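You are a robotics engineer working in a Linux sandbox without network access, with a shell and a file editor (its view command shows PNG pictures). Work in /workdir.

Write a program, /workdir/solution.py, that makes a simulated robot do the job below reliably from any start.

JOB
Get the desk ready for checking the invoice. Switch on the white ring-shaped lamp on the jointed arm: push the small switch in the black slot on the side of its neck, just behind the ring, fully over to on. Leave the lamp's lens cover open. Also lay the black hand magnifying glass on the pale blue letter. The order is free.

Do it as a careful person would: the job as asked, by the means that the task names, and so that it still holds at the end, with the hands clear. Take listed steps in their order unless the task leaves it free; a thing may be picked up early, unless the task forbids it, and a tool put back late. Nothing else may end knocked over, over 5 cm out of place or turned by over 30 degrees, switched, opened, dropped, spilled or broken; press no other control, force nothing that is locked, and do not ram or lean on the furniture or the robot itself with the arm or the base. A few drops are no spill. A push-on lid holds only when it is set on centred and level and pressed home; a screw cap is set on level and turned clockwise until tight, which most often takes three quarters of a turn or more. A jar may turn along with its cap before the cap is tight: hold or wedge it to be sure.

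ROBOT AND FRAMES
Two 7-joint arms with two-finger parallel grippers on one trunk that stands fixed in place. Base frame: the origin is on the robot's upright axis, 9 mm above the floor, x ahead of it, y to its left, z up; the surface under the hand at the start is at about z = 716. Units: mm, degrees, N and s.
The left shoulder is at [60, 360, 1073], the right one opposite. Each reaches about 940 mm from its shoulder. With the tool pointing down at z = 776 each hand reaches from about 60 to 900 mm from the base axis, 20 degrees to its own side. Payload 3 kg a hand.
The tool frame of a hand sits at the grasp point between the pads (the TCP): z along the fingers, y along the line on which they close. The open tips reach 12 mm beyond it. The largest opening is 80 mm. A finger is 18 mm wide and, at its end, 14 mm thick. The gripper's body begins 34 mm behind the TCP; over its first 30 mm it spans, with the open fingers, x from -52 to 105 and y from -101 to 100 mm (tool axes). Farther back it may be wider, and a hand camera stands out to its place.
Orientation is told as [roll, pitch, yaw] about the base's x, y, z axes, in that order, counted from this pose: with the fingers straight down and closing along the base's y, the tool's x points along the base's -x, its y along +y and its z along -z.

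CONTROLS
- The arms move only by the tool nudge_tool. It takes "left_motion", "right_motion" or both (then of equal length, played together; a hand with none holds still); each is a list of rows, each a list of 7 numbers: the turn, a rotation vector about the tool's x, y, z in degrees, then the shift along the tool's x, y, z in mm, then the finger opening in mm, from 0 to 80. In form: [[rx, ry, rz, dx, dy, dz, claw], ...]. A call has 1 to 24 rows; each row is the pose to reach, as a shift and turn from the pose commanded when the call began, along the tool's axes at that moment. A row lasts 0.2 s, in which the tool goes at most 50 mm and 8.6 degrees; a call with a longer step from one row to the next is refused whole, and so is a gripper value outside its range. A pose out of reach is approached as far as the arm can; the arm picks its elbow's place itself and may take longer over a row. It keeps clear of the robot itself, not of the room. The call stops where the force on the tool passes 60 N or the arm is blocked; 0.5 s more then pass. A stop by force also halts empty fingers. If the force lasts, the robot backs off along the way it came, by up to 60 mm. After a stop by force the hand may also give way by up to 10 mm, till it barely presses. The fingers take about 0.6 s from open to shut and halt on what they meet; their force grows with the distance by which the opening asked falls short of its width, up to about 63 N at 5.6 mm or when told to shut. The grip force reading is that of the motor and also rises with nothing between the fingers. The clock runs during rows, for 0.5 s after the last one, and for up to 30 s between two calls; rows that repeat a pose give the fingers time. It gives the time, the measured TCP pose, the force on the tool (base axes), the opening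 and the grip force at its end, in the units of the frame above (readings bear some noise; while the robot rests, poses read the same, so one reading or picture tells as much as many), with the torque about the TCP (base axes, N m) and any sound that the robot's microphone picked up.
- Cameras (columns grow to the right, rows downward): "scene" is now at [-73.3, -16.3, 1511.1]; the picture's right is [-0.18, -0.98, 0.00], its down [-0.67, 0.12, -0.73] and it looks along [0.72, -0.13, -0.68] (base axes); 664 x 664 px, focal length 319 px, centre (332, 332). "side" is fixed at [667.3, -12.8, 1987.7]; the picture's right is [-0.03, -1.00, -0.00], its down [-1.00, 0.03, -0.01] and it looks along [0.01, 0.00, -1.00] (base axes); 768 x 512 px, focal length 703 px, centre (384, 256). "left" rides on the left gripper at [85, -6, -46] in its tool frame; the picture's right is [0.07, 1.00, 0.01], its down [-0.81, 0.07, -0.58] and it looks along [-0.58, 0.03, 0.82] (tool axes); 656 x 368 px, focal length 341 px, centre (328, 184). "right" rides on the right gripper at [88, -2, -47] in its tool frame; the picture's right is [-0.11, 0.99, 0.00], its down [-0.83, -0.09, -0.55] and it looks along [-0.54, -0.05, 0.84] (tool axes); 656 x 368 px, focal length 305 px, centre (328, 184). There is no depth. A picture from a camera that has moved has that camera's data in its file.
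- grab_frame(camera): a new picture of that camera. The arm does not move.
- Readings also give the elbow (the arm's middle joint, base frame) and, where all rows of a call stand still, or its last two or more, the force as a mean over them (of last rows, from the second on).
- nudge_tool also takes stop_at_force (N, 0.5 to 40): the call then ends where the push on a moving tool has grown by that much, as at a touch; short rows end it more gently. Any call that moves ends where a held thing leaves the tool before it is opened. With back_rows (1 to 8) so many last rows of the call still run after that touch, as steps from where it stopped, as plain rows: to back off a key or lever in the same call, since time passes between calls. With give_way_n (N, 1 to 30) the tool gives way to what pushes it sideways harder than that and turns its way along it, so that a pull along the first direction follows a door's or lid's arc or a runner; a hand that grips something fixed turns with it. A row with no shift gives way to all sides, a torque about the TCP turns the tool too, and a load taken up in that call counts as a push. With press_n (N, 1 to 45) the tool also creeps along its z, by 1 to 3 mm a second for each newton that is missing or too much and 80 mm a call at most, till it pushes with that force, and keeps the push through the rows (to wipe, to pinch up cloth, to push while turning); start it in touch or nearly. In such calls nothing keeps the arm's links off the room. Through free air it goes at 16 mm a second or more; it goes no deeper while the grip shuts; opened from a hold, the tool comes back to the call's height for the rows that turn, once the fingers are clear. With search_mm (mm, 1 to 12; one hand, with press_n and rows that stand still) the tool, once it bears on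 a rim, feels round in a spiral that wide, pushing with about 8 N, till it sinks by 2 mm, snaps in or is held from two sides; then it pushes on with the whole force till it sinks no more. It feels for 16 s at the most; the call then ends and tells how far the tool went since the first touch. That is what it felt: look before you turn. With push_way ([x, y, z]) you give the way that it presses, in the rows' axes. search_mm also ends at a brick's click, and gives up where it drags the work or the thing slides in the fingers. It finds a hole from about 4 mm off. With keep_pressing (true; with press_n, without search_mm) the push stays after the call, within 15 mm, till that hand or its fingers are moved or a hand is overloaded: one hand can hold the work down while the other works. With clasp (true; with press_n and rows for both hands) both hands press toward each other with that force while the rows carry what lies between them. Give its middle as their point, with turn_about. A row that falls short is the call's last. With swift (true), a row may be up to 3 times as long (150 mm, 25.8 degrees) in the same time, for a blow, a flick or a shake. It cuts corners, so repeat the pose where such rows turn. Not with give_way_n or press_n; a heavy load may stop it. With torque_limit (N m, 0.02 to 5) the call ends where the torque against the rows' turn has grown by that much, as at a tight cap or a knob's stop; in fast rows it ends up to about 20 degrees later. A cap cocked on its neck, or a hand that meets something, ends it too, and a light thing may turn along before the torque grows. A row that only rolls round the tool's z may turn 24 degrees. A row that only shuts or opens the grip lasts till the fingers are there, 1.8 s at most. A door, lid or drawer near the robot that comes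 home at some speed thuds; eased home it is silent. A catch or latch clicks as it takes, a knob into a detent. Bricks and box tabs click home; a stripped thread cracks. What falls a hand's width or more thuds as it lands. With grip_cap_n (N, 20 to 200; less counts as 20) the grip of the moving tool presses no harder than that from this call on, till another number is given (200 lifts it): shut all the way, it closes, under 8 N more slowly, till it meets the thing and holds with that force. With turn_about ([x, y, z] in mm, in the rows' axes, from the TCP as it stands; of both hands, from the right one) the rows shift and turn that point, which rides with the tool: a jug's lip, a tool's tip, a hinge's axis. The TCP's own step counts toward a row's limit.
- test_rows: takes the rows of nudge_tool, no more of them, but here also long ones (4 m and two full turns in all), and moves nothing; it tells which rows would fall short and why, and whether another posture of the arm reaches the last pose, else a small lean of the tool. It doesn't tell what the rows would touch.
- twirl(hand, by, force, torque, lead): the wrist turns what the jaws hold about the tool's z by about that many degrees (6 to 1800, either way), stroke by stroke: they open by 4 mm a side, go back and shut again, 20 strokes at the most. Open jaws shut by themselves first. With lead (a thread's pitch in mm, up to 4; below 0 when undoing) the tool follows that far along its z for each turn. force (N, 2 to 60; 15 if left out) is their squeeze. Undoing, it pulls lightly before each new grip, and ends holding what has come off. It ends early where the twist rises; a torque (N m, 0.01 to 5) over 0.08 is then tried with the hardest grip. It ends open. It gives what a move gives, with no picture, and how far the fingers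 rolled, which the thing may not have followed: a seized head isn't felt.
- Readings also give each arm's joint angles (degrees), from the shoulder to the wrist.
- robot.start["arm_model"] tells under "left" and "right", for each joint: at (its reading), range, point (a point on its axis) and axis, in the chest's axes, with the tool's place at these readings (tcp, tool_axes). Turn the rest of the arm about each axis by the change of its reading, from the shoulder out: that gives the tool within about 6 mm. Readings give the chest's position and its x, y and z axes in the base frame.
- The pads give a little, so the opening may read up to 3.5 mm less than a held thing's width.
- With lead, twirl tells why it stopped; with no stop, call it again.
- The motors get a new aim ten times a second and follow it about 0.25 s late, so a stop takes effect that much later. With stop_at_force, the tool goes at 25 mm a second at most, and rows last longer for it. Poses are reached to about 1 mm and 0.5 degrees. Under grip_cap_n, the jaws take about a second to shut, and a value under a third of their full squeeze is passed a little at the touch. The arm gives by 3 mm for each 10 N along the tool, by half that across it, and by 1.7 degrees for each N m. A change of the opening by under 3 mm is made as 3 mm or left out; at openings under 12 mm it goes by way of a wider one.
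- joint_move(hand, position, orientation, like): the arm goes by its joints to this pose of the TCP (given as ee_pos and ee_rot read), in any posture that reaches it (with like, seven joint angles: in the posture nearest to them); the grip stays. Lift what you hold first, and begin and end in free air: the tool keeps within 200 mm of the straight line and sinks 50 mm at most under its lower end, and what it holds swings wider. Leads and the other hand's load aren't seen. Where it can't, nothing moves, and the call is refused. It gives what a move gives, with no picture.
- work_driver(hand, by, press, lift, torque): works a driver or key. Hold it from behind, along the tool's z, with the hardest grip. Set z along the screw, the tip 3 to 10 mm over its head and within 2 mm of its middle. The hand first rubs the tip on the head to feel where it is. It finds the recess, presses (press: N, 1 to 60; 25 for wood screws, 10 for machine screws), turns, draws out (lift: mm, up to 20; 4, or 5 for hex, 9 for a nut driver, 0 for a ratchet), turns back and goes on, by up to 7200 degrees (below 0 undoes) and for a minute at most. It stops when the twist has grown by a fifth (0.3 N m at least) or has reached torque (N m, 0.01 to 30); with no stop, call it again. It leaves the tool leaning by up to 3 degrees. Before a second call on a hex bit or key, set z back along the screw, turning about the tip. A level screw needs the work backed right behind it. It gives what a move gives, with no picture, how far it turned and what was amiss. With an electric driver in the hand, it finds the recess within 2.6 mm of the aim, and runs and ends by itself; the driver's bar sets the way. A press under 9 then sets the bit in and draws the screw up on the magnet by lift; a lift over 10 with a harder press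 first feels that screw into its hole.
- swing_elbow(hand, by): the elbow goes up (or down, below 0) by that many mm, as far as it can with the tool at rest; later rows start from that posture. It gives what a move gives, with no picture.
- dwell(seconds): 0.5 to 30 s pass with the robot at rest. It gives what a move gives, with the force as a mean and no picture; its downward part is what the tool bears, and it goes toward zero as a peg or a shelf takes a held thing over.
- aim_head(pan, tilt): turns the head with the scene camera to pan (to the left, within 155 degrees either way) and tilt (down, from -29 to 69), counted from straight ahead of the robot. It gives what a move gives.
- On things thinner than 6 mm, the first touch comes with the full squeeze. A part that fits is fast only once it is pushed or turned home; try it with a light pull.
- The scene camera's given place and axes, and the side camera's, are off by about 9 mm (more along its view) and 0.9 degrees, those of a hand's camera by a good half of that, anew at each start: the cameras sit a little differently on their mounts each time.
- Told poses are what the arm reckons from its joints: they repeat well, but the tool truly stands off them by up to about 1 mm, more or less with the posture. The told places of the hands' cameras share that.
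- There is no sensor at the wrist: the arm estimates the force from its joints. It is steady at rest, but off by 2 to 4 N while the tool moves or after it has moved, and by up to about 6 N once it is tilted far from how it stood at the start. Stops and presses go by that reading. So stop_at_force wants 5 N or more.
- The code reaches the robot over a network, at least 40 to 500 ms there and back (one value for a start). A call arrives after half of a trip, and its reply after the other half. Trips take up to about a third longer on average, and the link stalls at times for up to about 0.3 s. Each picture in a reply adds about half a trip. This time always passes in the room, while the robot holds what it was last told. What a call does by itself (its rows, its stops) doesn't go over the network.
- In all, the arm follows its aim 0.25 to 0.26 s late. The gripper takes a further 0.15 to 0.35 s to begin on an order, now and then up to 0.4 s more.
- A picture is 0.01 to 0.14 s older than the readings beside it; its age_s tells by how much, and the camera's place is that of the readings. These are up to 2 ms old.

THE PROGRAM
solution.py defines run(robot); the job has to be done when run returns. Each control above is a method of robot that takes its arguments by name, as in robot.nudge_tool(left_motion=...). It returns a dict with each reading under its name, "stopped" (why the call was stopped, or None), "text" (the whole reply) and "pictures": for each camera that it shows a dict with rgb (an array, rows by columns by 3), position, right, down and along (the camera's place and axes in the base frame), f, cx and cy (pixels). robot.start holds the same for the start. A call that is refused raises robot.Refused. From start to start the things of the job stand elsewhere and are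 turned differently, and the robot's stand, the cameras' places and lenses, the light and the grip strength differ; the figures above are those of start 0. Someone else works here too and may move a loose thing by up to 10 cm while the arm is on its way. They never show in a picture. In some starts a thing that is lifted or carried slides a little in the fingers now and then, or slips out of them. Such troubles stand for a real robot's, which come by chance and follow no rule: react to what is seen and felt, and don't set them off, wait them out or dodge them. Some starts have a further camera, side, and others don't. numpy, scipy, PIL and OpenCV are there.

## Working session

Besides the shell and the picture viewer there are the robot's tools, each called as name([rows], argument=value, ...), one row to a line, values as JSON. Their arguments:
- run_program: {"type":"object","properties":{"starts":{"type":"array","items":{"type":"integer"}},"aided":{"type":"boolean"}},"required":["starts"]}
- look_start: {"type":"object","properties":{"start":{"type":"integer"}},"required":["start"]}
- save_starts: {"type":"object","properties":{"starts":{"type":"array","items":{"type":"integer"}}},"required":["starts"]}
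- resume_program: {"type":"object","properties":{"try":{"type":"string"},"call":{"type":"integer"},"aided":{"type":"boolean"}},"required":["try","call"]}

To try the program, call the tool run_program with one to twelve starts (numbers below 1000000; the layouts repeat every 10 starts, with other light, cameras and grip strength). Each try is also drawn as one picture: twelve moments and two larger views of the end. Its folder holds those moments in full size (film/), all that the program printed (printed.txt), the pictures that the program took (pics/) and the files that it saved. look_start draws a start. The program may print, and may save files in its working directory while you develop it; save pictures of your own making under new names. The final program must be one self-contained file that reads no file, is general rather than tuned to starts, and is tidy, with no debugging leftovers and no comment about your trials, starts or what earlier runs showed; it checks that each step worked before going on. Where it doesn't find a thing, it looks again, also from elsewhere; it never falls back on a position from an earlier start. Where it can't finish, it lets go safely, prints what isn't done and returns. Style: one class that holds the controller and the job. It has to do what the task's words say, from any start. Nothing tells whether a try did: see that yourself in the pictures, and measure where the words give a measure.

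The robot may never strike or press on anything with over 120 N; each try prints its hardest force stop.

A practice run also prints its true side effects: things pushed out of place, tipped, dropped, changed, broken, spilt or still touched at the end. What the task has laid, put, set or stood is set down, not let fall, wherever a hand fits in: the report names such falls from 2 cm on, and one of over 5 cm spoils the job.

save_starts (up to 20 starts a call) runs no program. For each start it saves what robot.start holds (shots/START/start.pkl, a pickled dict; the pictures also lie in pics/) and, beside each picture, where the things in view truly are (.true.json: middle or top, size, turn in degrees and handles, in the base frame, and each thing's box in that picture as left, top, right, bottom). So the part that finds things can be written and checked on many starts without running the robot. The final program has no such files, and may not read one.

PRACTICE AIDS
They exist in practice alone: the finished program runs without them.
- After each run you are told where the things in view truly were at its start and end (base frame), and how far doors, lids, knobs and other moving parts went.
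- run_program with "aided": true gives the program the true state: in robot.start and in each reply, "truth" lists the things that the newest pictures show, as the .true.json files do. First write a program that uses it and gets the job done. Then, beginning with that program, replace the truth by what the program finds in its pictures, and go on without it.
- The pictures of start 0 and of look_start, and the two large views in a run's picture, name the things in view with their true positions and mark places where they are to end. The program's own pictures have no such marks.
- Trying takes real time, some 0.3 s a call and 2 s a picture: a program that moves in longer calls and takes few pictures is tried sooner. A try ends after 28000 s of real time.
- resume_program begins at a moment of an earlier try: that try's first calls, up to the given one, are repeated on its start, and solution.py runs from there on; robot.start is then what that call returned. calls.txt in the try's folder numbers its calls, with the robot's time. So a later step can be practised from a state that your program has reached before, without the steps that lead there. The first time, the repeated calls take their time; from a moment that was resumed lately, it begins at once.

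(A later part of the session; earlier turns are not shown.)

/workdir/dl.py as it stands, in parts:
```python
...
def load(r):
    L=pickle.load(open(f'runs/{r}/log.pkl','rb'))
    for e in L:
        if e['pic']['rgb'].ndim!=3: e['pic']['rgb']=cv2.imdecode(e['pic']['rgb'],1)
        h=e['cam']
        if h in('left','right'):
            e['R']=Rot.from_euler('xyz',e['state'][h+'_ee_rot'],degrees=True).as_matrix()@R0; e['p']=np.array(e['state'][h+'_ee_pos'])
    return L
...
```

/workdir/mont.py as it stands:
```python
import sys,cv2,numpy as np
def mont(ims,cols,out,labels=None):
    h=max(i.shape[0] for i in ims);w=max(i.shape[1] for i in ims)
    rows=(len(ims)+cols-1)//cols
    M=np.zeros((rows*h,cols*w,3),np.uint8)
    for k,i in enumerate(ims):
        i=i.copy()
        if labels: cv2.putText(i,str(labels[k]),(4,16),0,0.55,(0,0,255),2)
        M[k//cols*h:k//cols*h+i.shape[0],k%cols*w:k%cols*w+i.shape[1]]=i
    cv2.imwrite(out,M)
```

```bash
cd /workdir && cmp solution.py sol_final_4.py && echo same && wc -l solution.py && ls runs | grep '^027' && for d in runs/027_start*; do echo "== $d"; cat $d/printed.txt | tail -8; wc -l < $d/calls.txt; done
```

```text
same
1253 solution.py
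027_start61
027_start68
027_start90
027_start91
027_start92
027_start93
027_start94
027_start95
027_start96
027_start97
027_start98
027_start99
== runs/027_start61
The lamp is switched on.
The magnifying glass lies on the blue letter.
303
== runs/027_start68
The lamp is switched on.
The magnifying glass lies on the blue letter.
116
== runs/027_start90
The lamp is switched on.
The magnifying glass lies on the blue letter.
179
== runs/027_start91
The lamp is switched on.
The magnifying glass lies on the blue letter.
117
== runs/027_start92
The lamp is switched on.
The magnifying glass lies on the blue letter.
123
== runs/027_start93
The lamp is switched on.
The magnifying glass lies on the blue letter.
110
== runs/027_start94
The lamp is switched on.
The magnifying glass lies on the blue letter.
142
== runs/027_start95
The lamp is switched on.
The magnifying glass lies on the blue letter.
152
== runs/027_start96
The lamp is switched on.
The magnifying glass lies on the blue letter.
104
== runs/027_start97
The lamp is switched on.
The magnifying glass lies on the blue letter.
119
== runs/027_start98
The lamp is switched on.
The magnifying glass lies on the blue letter.
151
== runs/027_start99
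The lamp is switched on.
The magnifying glass lies on the blue letter.
107
```

```bash
cd /workdir && cat sq.py && python sq.py 027_start61 9; ls runs/027_start61
```

```text
import sys,glob,cv2,json,numpy as np
from mont import mont
# montage of a try's low (grip and carry) pictures
r,cols=sys.argv[1],int(sys.argv[2])
fs=[f for f in sorted(glob.glob(f'runs/{r}/pics/*_right.png')) if json.load(open(f[:-3]+'json'))['position'][2]<835]
w=1500//cols
mont([cv2.resize(cv2.imread(f),(w,w*368//656),interpolation=cv2.INTER_AREA) for f in fs],cols,'v/a.png',[f.split('/')[-1][:3]+' %d'%json.load(open(f[:-3]+'json'))['position'][2] for f in fs])
calls.txt
film
film.png
pics
printed.txt
solution.py
```

View /workdir/v/a.png

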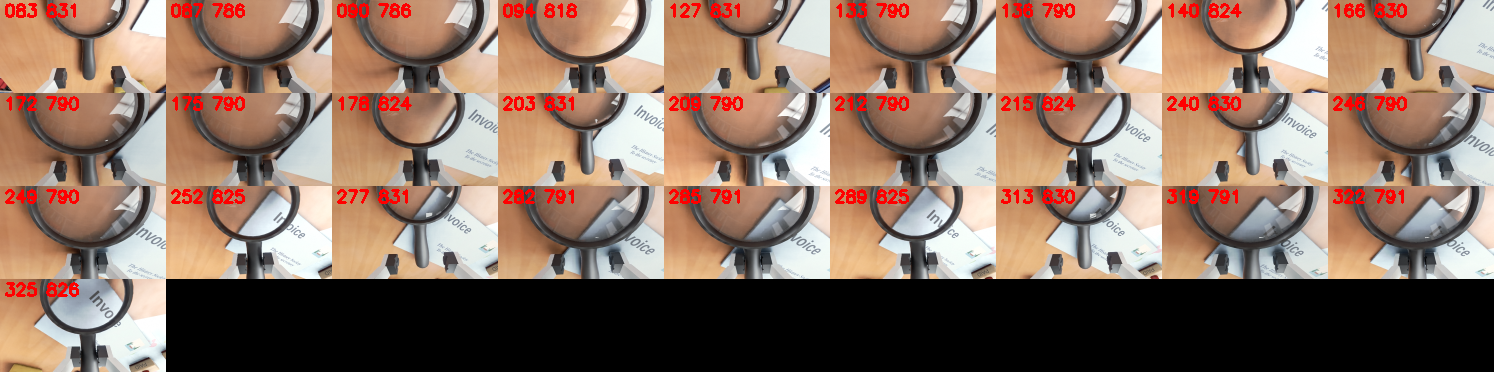

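View /workdir/runs/027_start61/film.png

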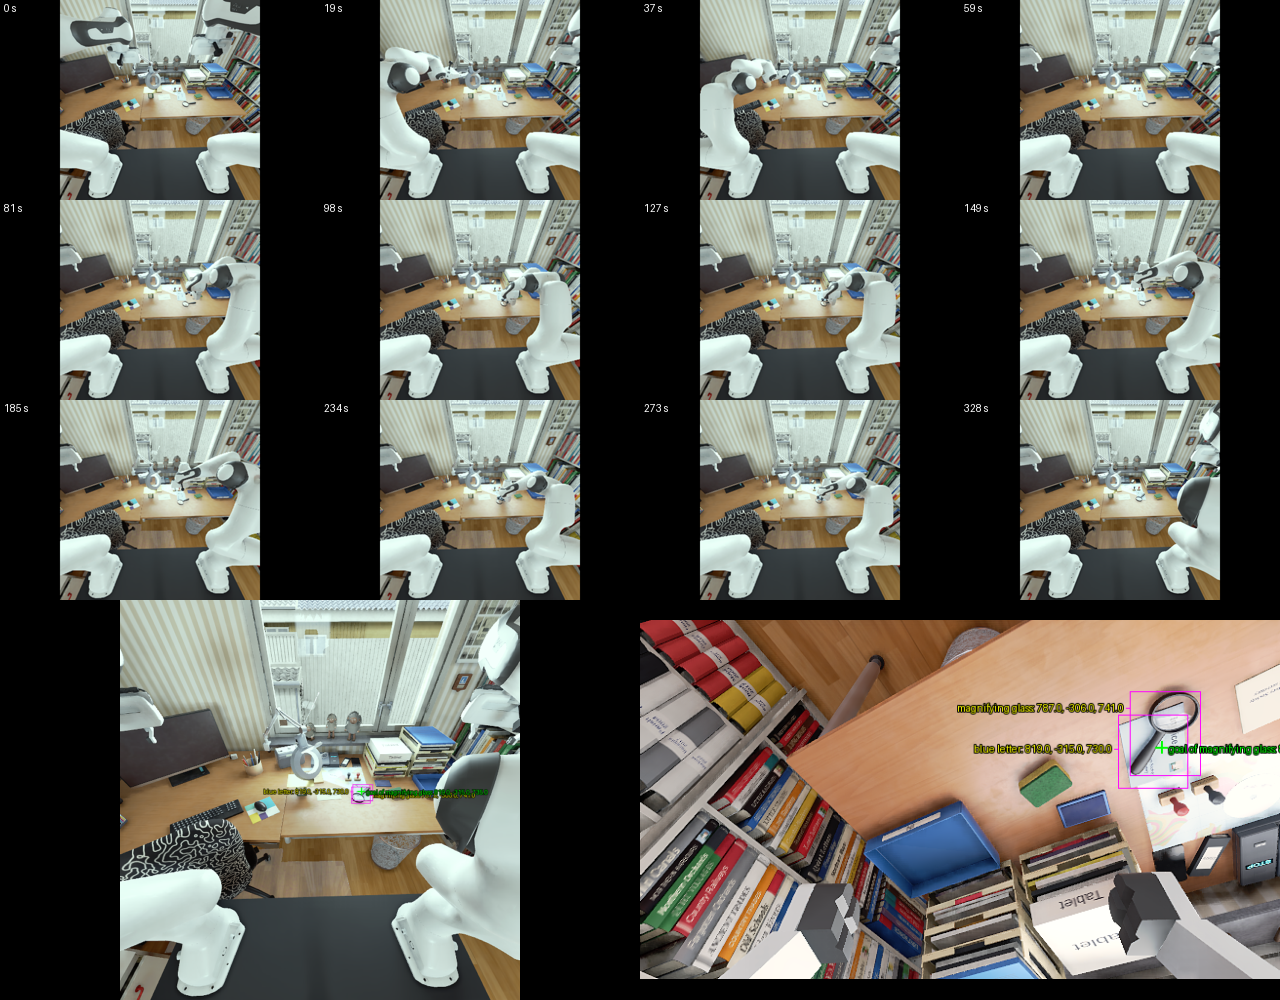

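```bash
cd /workdir && cat > sq2.py <<'E'
import sys,glob,cv2,json,numpy as np
from mont import mont
ims=[];labs=[]
cols=10;w=1600//cols
for s in sys.argv[1:]:
    r=f'027_start{s}'
    fs=[f for f in sorted(glob.glob(f'runs/{r}/pics/*_right.png')+glob.glob(f'runs/{r}/pics/*_left.png')) if json.load(open(f[:-3]+'json'))['position'][2]<850]
    for f in fs:
        ims.append(cv2.resize(cv2.imread(f),(w,w*368//656),interpolation=cv2.INTER_AREA)); labs.append(s+':'+f.split('/')[-1][:3])
    while len(ims)%cols:
        ims.append(np.zeros_like(ims[0])); labs.append('')
mont(ims,cols,'v/b.png',labs)
E
python sq2.py 90 94 95 98; head -5 runs/027_start90/calls.txt; python - <<'E'
import os
os.system("cp /workdir/v/b.png /workdir/v/b1.png")
E
python sq2.py 91 92 93 96 97 99 68; cp v/b.png v/b2.png
```

```text
1 0.3 s test_rows
2 3.0 s nudge_tool
3 3.4 s test_rows
4 6.5 s nudge_tool
5 6.9 s grab_frame
```

View /workdir/v/b1.png

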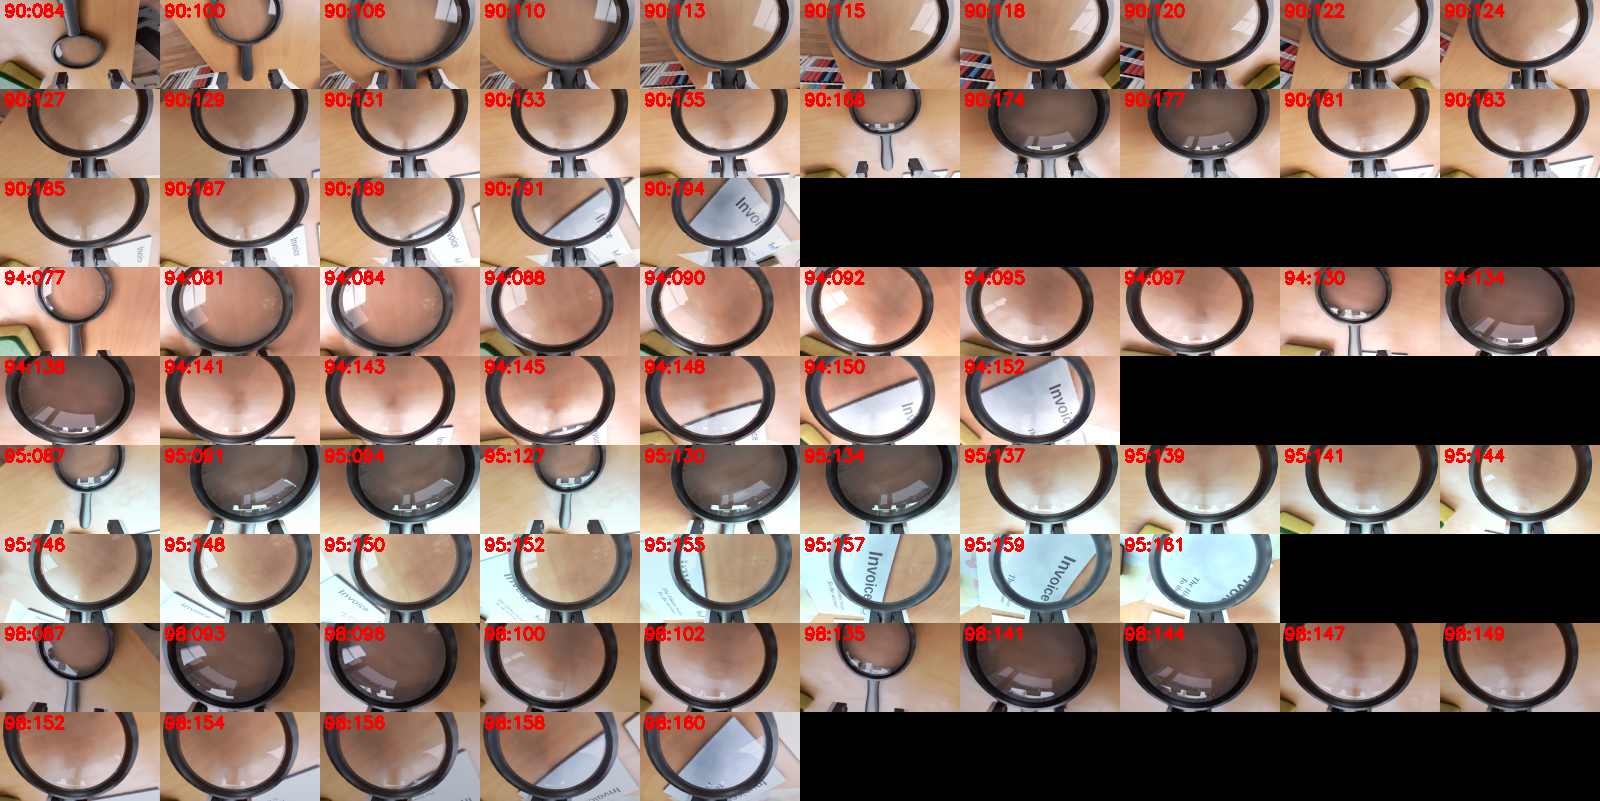

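View /workdir/v/b2.png

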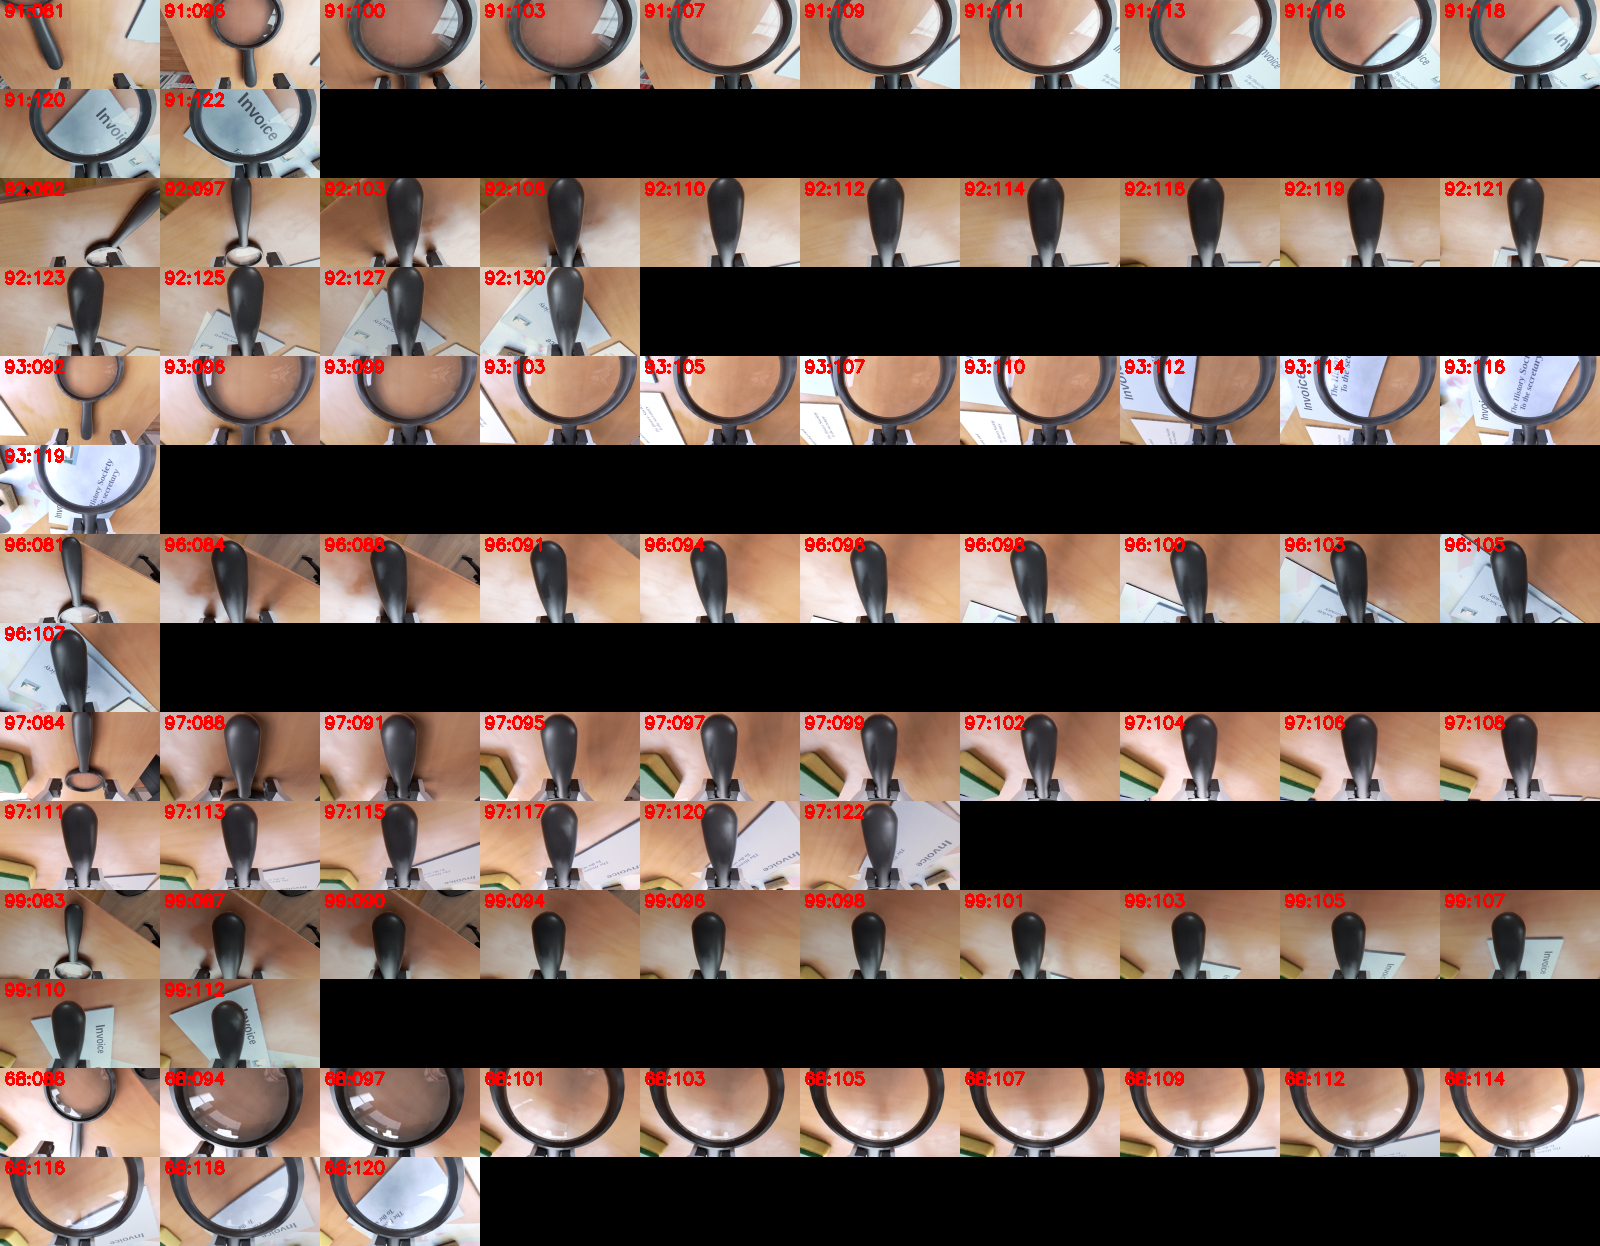

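```bash
cd /workdir && grep -n "def carry" -A60 solution.py | head -150; grep -n "def set_down\|def lower\|def release\|def let_go" solution.py; for s in 90 94 95 98; do echo == $s; ls runs/027_start$s/pics/*.png | sed 's/.*\///' | tr '\n' ' '; echo; sed -n '70,135p' runs/027_start$s/calls.txt | tr '\n' ';'; echo; done
```

```text
1231:    def carry(self, hand, glass, plan):
1232-        """Carry the magnifier low over the desk in short stages, set it down on the letter and let go.
1233-
1234-        If it slides in the fingers or slips out, the way ends there, before it can drag anything along.
1235-        If it comes to rest on something higher than a letter, it is taken back a stage.
1236-        """
1237-        first, via, last = (at_height(station, self.grip_z + plan.lift) for station in plan.stations)
1238-        gripped, passed = self.look(hand), []
1239-        for pose in [first, *stages(first, via), *stages(via, last)]:
1240-            arrived = self.move(hand, pose, step=22)
1241-            if not arrived or (passed and outline_kept(glass, gripped, self.look(hand)) < 0.65):
1242-                self.set_fingers(hand, 0.0)
1243-                break
1244-            passed.append(pose)
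1245-        while self.grips_handle(hand) and not self.set_down(hand) and passed:
1246-            self.shift(hand, (first[1][2] - self.pose(hand)[1][2]) * UP, step=22)
1247-            self.move(hand, passed.pop(), step=22)
1248-        self.glass_place = self.pose(hand)[1]
1249-        self.let_go(hand)
1250-
1251-
1252-def run(robot):
1253-    DeskJob(robot).run()
778:    def lower_to_touch(self, hand, lowest, expected):
794:    def set_down(self, hand):
801:    def let_go(self, hand):
== 90
000_left.png 000_right.png 000_scene.png 000_side.png 006_scene.png 011_left.png 014_left.png 018_left.png 022_left.png 045_left.png 049_left.png 053_scene.png 055_right.png 058_right.png 060_right.png 064_right.png 067_right.png 071_right.png 075_right.png 079_right.png 084_right.png 091_right.png 094_right.png 100_right.png 106_right.png 110_right.png 113_right.png 115_right.png 118_right.png 120_right.png 122_right.png 124_right.png 127_right.png 129_right.png 131_right.png 133_right.png 135_right.png 146_right.png 149_right.png 153_right.png 156_right.png 159_right.png 163_right.png 168_right.png 174_right.png 177_right.png 181_right.png 183_right.png 185_right.png 187_right.png 189_right.png 191_right.png 194_right.png 204_right.png 207_right.png 
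70 104.0 s nudge_tool;71 105.8 s nudge_tool;72 106.2 s test_rows;73 109.7 s nudge_tool;74 110.0 s grab_frame;75 110.7 s test_rows;76 114.2 s nudge_tool;77 114.6 s grab_frame;78 115.4 s test_rows;79 115.8 s test_rows;80 117.3 s nudge_tool;81 119.0 s nudge_tool;82 119.4 s grab_frame;83 123.7 s nudge_tool;84 124.7 s nudge_tool;85 126.5 s nudge_tool;86 127.6 s nudge_tool;87 128.0 s grab_frame;88 129.8 s nudge_tool;89 130.9 s nudge_tool;90 131.2 s grab_frame;91 132.7 s nudge_tool;92 134.0 s nudge_tool;93 134.3 s grab_frame;94 135.8 s nudge_tool;95 136.2 s grab_frame;96 137.8 s nudge_tool;97 138.2 s grab_frame;98 139.7 s nudge_tool;99 140.1 s grab_frame;100 141.6 s nudge_tool;101 141.9 s grab_frame;102 143.5 s nudge_tool;103 143.8 s grab_frame;104 145.3 s nudge_tool;105 145.6 s grab_frame;106 147.2 s nudge_tool;107 147.5 s grab_frame;108 149.1 s nudge_tool;109 149.4 s grab_frame;110 150.9 s nudge_tool;111 151.2 s grab_frame;112 152.8 s nudge_tool;113 153.2 s grab_frame;114 154.5 s nudge_tool;115 155.6 s nudge_tool;116 159.6 s nudge_tool;117 160.7 s nudge_tool;118 162.2 s nudge_tool;119 164.1 s nudge_tool;120 164.5 s test_rows;121 166.4 s nudge_tool;122 166.7 s grab_frame;123 167.3 s test_rows;124 169.3 s nudge_tool;125 169.7 s grab_frame;126 170.9 s test_rows;127 173.6 s nudge_tool;128 173.9 s grab_frame;129 174.7 s test_rows;130 176.3 s nudge_tool;131 176.7 s grab_frame;132 177.3 s test_rows;133 179.0 s nudge_tool;134 179.3 s grab_frame;135 180.0 s test_rows;
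== 94
000_left.png 000_right.png 000_scene.png 000_side.png 006_scene.png 012_right.png 015_right.png 019_right.png 022_right.png 045_right.png 049_right.png 052_scene.png 056_right.png 059_right.png 063_right.png 067_right.png 070_right.png 077_right.png 081_right.png 084_right.png 088_right.png 090_right.png 092_right.png 095_right.png 097_right.png 108_right.png 111_right.png 115_right.png 118_right.png 121_right.png 125_right.png 130_right.png 134_right.png 138_right.png 141_right.png 143_right.png 145_right.png 148_right.png 150_right.png 152_right.png 160_right.png 163_right.png 
70 94.5 s nudge_tool;71 94.7 s grab_frame;72 95.9 s nudge_tool;73 97.0 s nudge_tool;74 97.3 s grab_frame;75 98.6 s nudge_tool;76 98.8 s grab_frame;77 100.8 s nudge_tool;78 101.0 s grab_frame;79 102.4 s nudge_tool;80 102.6 s grab_frame;81 103.9 s nudge_tool;82 104.1 s grab_frame;83 105.2 s nudge_tool;84 106.1 s nudge_tool;85 109.9 s nudge_tool;86 111.6 s nudge_tool;87 112.9 s nudge_tool;88 114.6 s nudge_tool;89 114.8 s test_rows;90 116.7 s nudge_tool;91 116.8 s grab_frame;92 117.2 s test_rows;93 119.6 s nudge_tool;94 119.8 s grab_frame;95 120.9 s test_rows;96 123.1 s nudge_tool;97 123.3 s grab_frame;98 123.8 s test_rows;99 126.0 s nudge_tool;100 126.2 s grab_frame;101 126.6 s test_rows;102 129.5 s nudge_tool;103 129.7 s grab_frame;104 130.1 s test_rows;105 132.2 s nudge_tool;106 132.4 s grab_frame;107 133.0 s test_rows;108 133.2 s test_rows;109 134.8 s nudge_tool;110 136.3 s nudge_tool;111 136.5 s grab_frame;112 140.6 s nudge_tool;113 141.5 s nudge_tool;114 141.7 s grab_frame;115 143.3 s nudge_tool;116 144.2 s nudge_tool;117 144.4 s grab_frame;118 145.6 s nudge_tool;119 146.7 s nudge_tool;120 146.9 s grab_frame;121 148.2 s nudge_tool;122 148.4 s grab_frame;123 149.7 s nudge_tool;124 149.9 s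 grab_frame;125 151.9 s nudge_tool;126 152.1 s grab_frame;127 153.5 s nudge_tool;128 153.7 s grab_frame;129 155.0 s nudge_tool;130 155.2 s grab_frame;131 159.1 s nudge_tool;132 160.0 s nudge_tool;133 161.3 s nudge_tool;134 163.1 s nudge_tool;135 163.4 s test_rows;
== 95
000_left.png 000_right.png 000_scene.png 000_side.png 006_scene.png 011_left.png 014_left.png 018_left.png 021_left.png 049_left.png 053_left.png 056_scene.png 058_right.png 061_right.png 063_right.png 067_right.png 070_right.png 074_right.png 078_right.png 081_right.png 087_right.png 091_right.png 094_right.png 104_right.png 107_right.png 111_right.png 114_right.png 118_right.png 121_right.png 127_right.png 130_right.png 134_right.png 137_right.png 139_right.png 141_right.png 144_right.png 146_right.png 148_right.png 150_right.png 152_right.png 155_right.png 157_right.png 159_right.png 161_right.png 172_right.png 175_right.png 
70 92.5 s test_rows;71 94.1 s nudge_tool;72 96.0 s nudge_tool;73 96.3 s grab_frame;74 100.6 s nudge_tool;75 101.7 s nudge_tool;76 102.0 s grab_frame;77 103.7 s nudge_tool;78 104.7 s nudge_tool;79 105.0 s grab_frame;80 106.3 s nudge_tool;81 107.1 s nudge_tool;82 108.1 s nudge_tool;83 109.4 s nudge_tool;84 111.2 s nudge_tool;85 111.5 s test_rows;86 113.9 s nudge_tool;87 114.2 s grab_frame;88 114.5 s test_rows;89 116.3 s nudge_tool;90 116.6 s grab_frame;91 117.6 s test_rows;92 120.7 s nudge_tool;93 121.0 s grab_frame;94 121.4 s test_rows;95 124.0 s nudge_tool;96 124.3 s grab_frame;97 124.7 s test_rows;98 127.3 s nudge_tool;99 127.6 s grab_frame;100 128.1 s test_rows;101 130.7 s nudge_tool;102 130.9 s grab_frame;103 131.6 s test_rows;104 131.9 s test_rows;105 133.5 s nudge_tool;106 135.3 s nudge_tool;107 135.6 s grab_frame;108 139.8 s nudge_tool;109 140.8 s nudge_tool;110 141.1 s grab_frame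;111 143.0 s nudge_tool;112 144.1 s nudge_tool;113 144.4 s grab_frame;114 145.7 s nudge_tool;115 146.8 s nudge_tool;116 147.1 s grab_frame;117 148.5 s nudge_tool;118 148.7 s grab_frame;119 150.2 s nudge_tool;120 150.5 s grab_frame;121 151.9 s nudge_tool;122 152.3 s grab_frame;123 153.7 s nudge_tool;124 154.0 s grab_frame;125 155.4 s nudge_tool;126 155.7 s grab_frame;127 157.1 s nudge_tool;128 157.4 s grab_frame;129 158.7 s nudge_tool;130 159.0 s grab_frame;131 160.4 s nudge_tool;132 160.6 s grab_frame;133 162.1 s nudge_tool;134 162.3 s grab_frame;135 163.7 s nudge_tool;
== 98
000_left.png 000_right.png 000_scene.png 000_side.png 005_scene.png 010_left.png 013_left.png 017_left.png 020_left.png 048_left.png 052_left.png 056_scene.png 058_right.png 061_right.png 063_right.png 067_right.png 070_right.png 074_right.png 078_right.png 081_right.png 087_right.png 093_right.png 096_right.png 100_right.png 102_right.png 112_right.png 116_right.png 119_right.png 123_right.png 126_right.png 129_right.png 135_right.png 141_right.png 144_right.png 147_right.png 149_right.png 152_right.png 154_right.png 156_right.png 158_right.png 160_right.png 168_right.png 172_right.png 
70 79.4 s test_rows;71 79.5 s test_rows;72 80.7 s nudge_tool;73 82.3 s nudge_tool;74 82.4 s grab_frame;75 86.1 s nudge_tool;76 86.9 s nudge_tool;77 88.3 s nudge_tool;78 89.1 s nudge_tool;79 89.2 s grab_frame;80 90.6 s nudge_tool;81 91.4 s nudge_tool;82 91.5 s grab_frame;83 92.5 s nudge_tool;84 93.5 s nudge_tool;85 93.6 s grab_frame;86 94.8 s nudge_tool;87 94.9 s grab_frame;88 95.8 s nudge_tool;89 96.6 s nudge_tool;90 100.5 s nudge_tool;91 101.3 s nudge_tool;92 102.5 s nudge_tool;93 104.1 s nudge_tool;94 104.2 s test_rows;95 105.8 s nudge_tool;96 105.8 s grab_frame;97 106.0 s test_rows;98 107.7 s nudge_tool;99 107.8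 s grab_frame;100 108.5 s test_rows;101 110.9 s nudge_tool;102 111.0 s grab_frame;103 111.2 s test_rows;104 112.5 s nudge_tool;105 112.7 s grab_frame;106 112.8 s test_rows;107 114.2 s nudge_tool;108 114.3 s grab_frame;109 114.7 s test_rows;110 116.0 s nudge_tool;111 116.1 s grab_frame;112 116.5 s test_rows;113 116.6 s test_rows;114 117.8 s nudge_tool;115 119.4 s nudge_tool;116 119.5 s grab_frame;117 123.3 s nudge_tool;118 124.1 s nudge_tool;119 125.5 s nudge_tool;120 126.3 s nudge_tool;121 126.4 s grab_frame;122 127.8 s nudge_tool;123 128.6 s nudge_tool;124 128.7 s grab_frame;125 129.7 s nudge_tool;126 130.7 s nudge_tool;127 130.8 s grab_frame;128 131.9 s nudge_tool;129 132.0 s grab_frame;130 133.1 s nudge_tool;131 133.1 s grab_frame;132 134.2 s nudge_tool;133 134.3 s grab_frame;134 135.4 s nudge_tool;135 135.4 s grab_frame;
```

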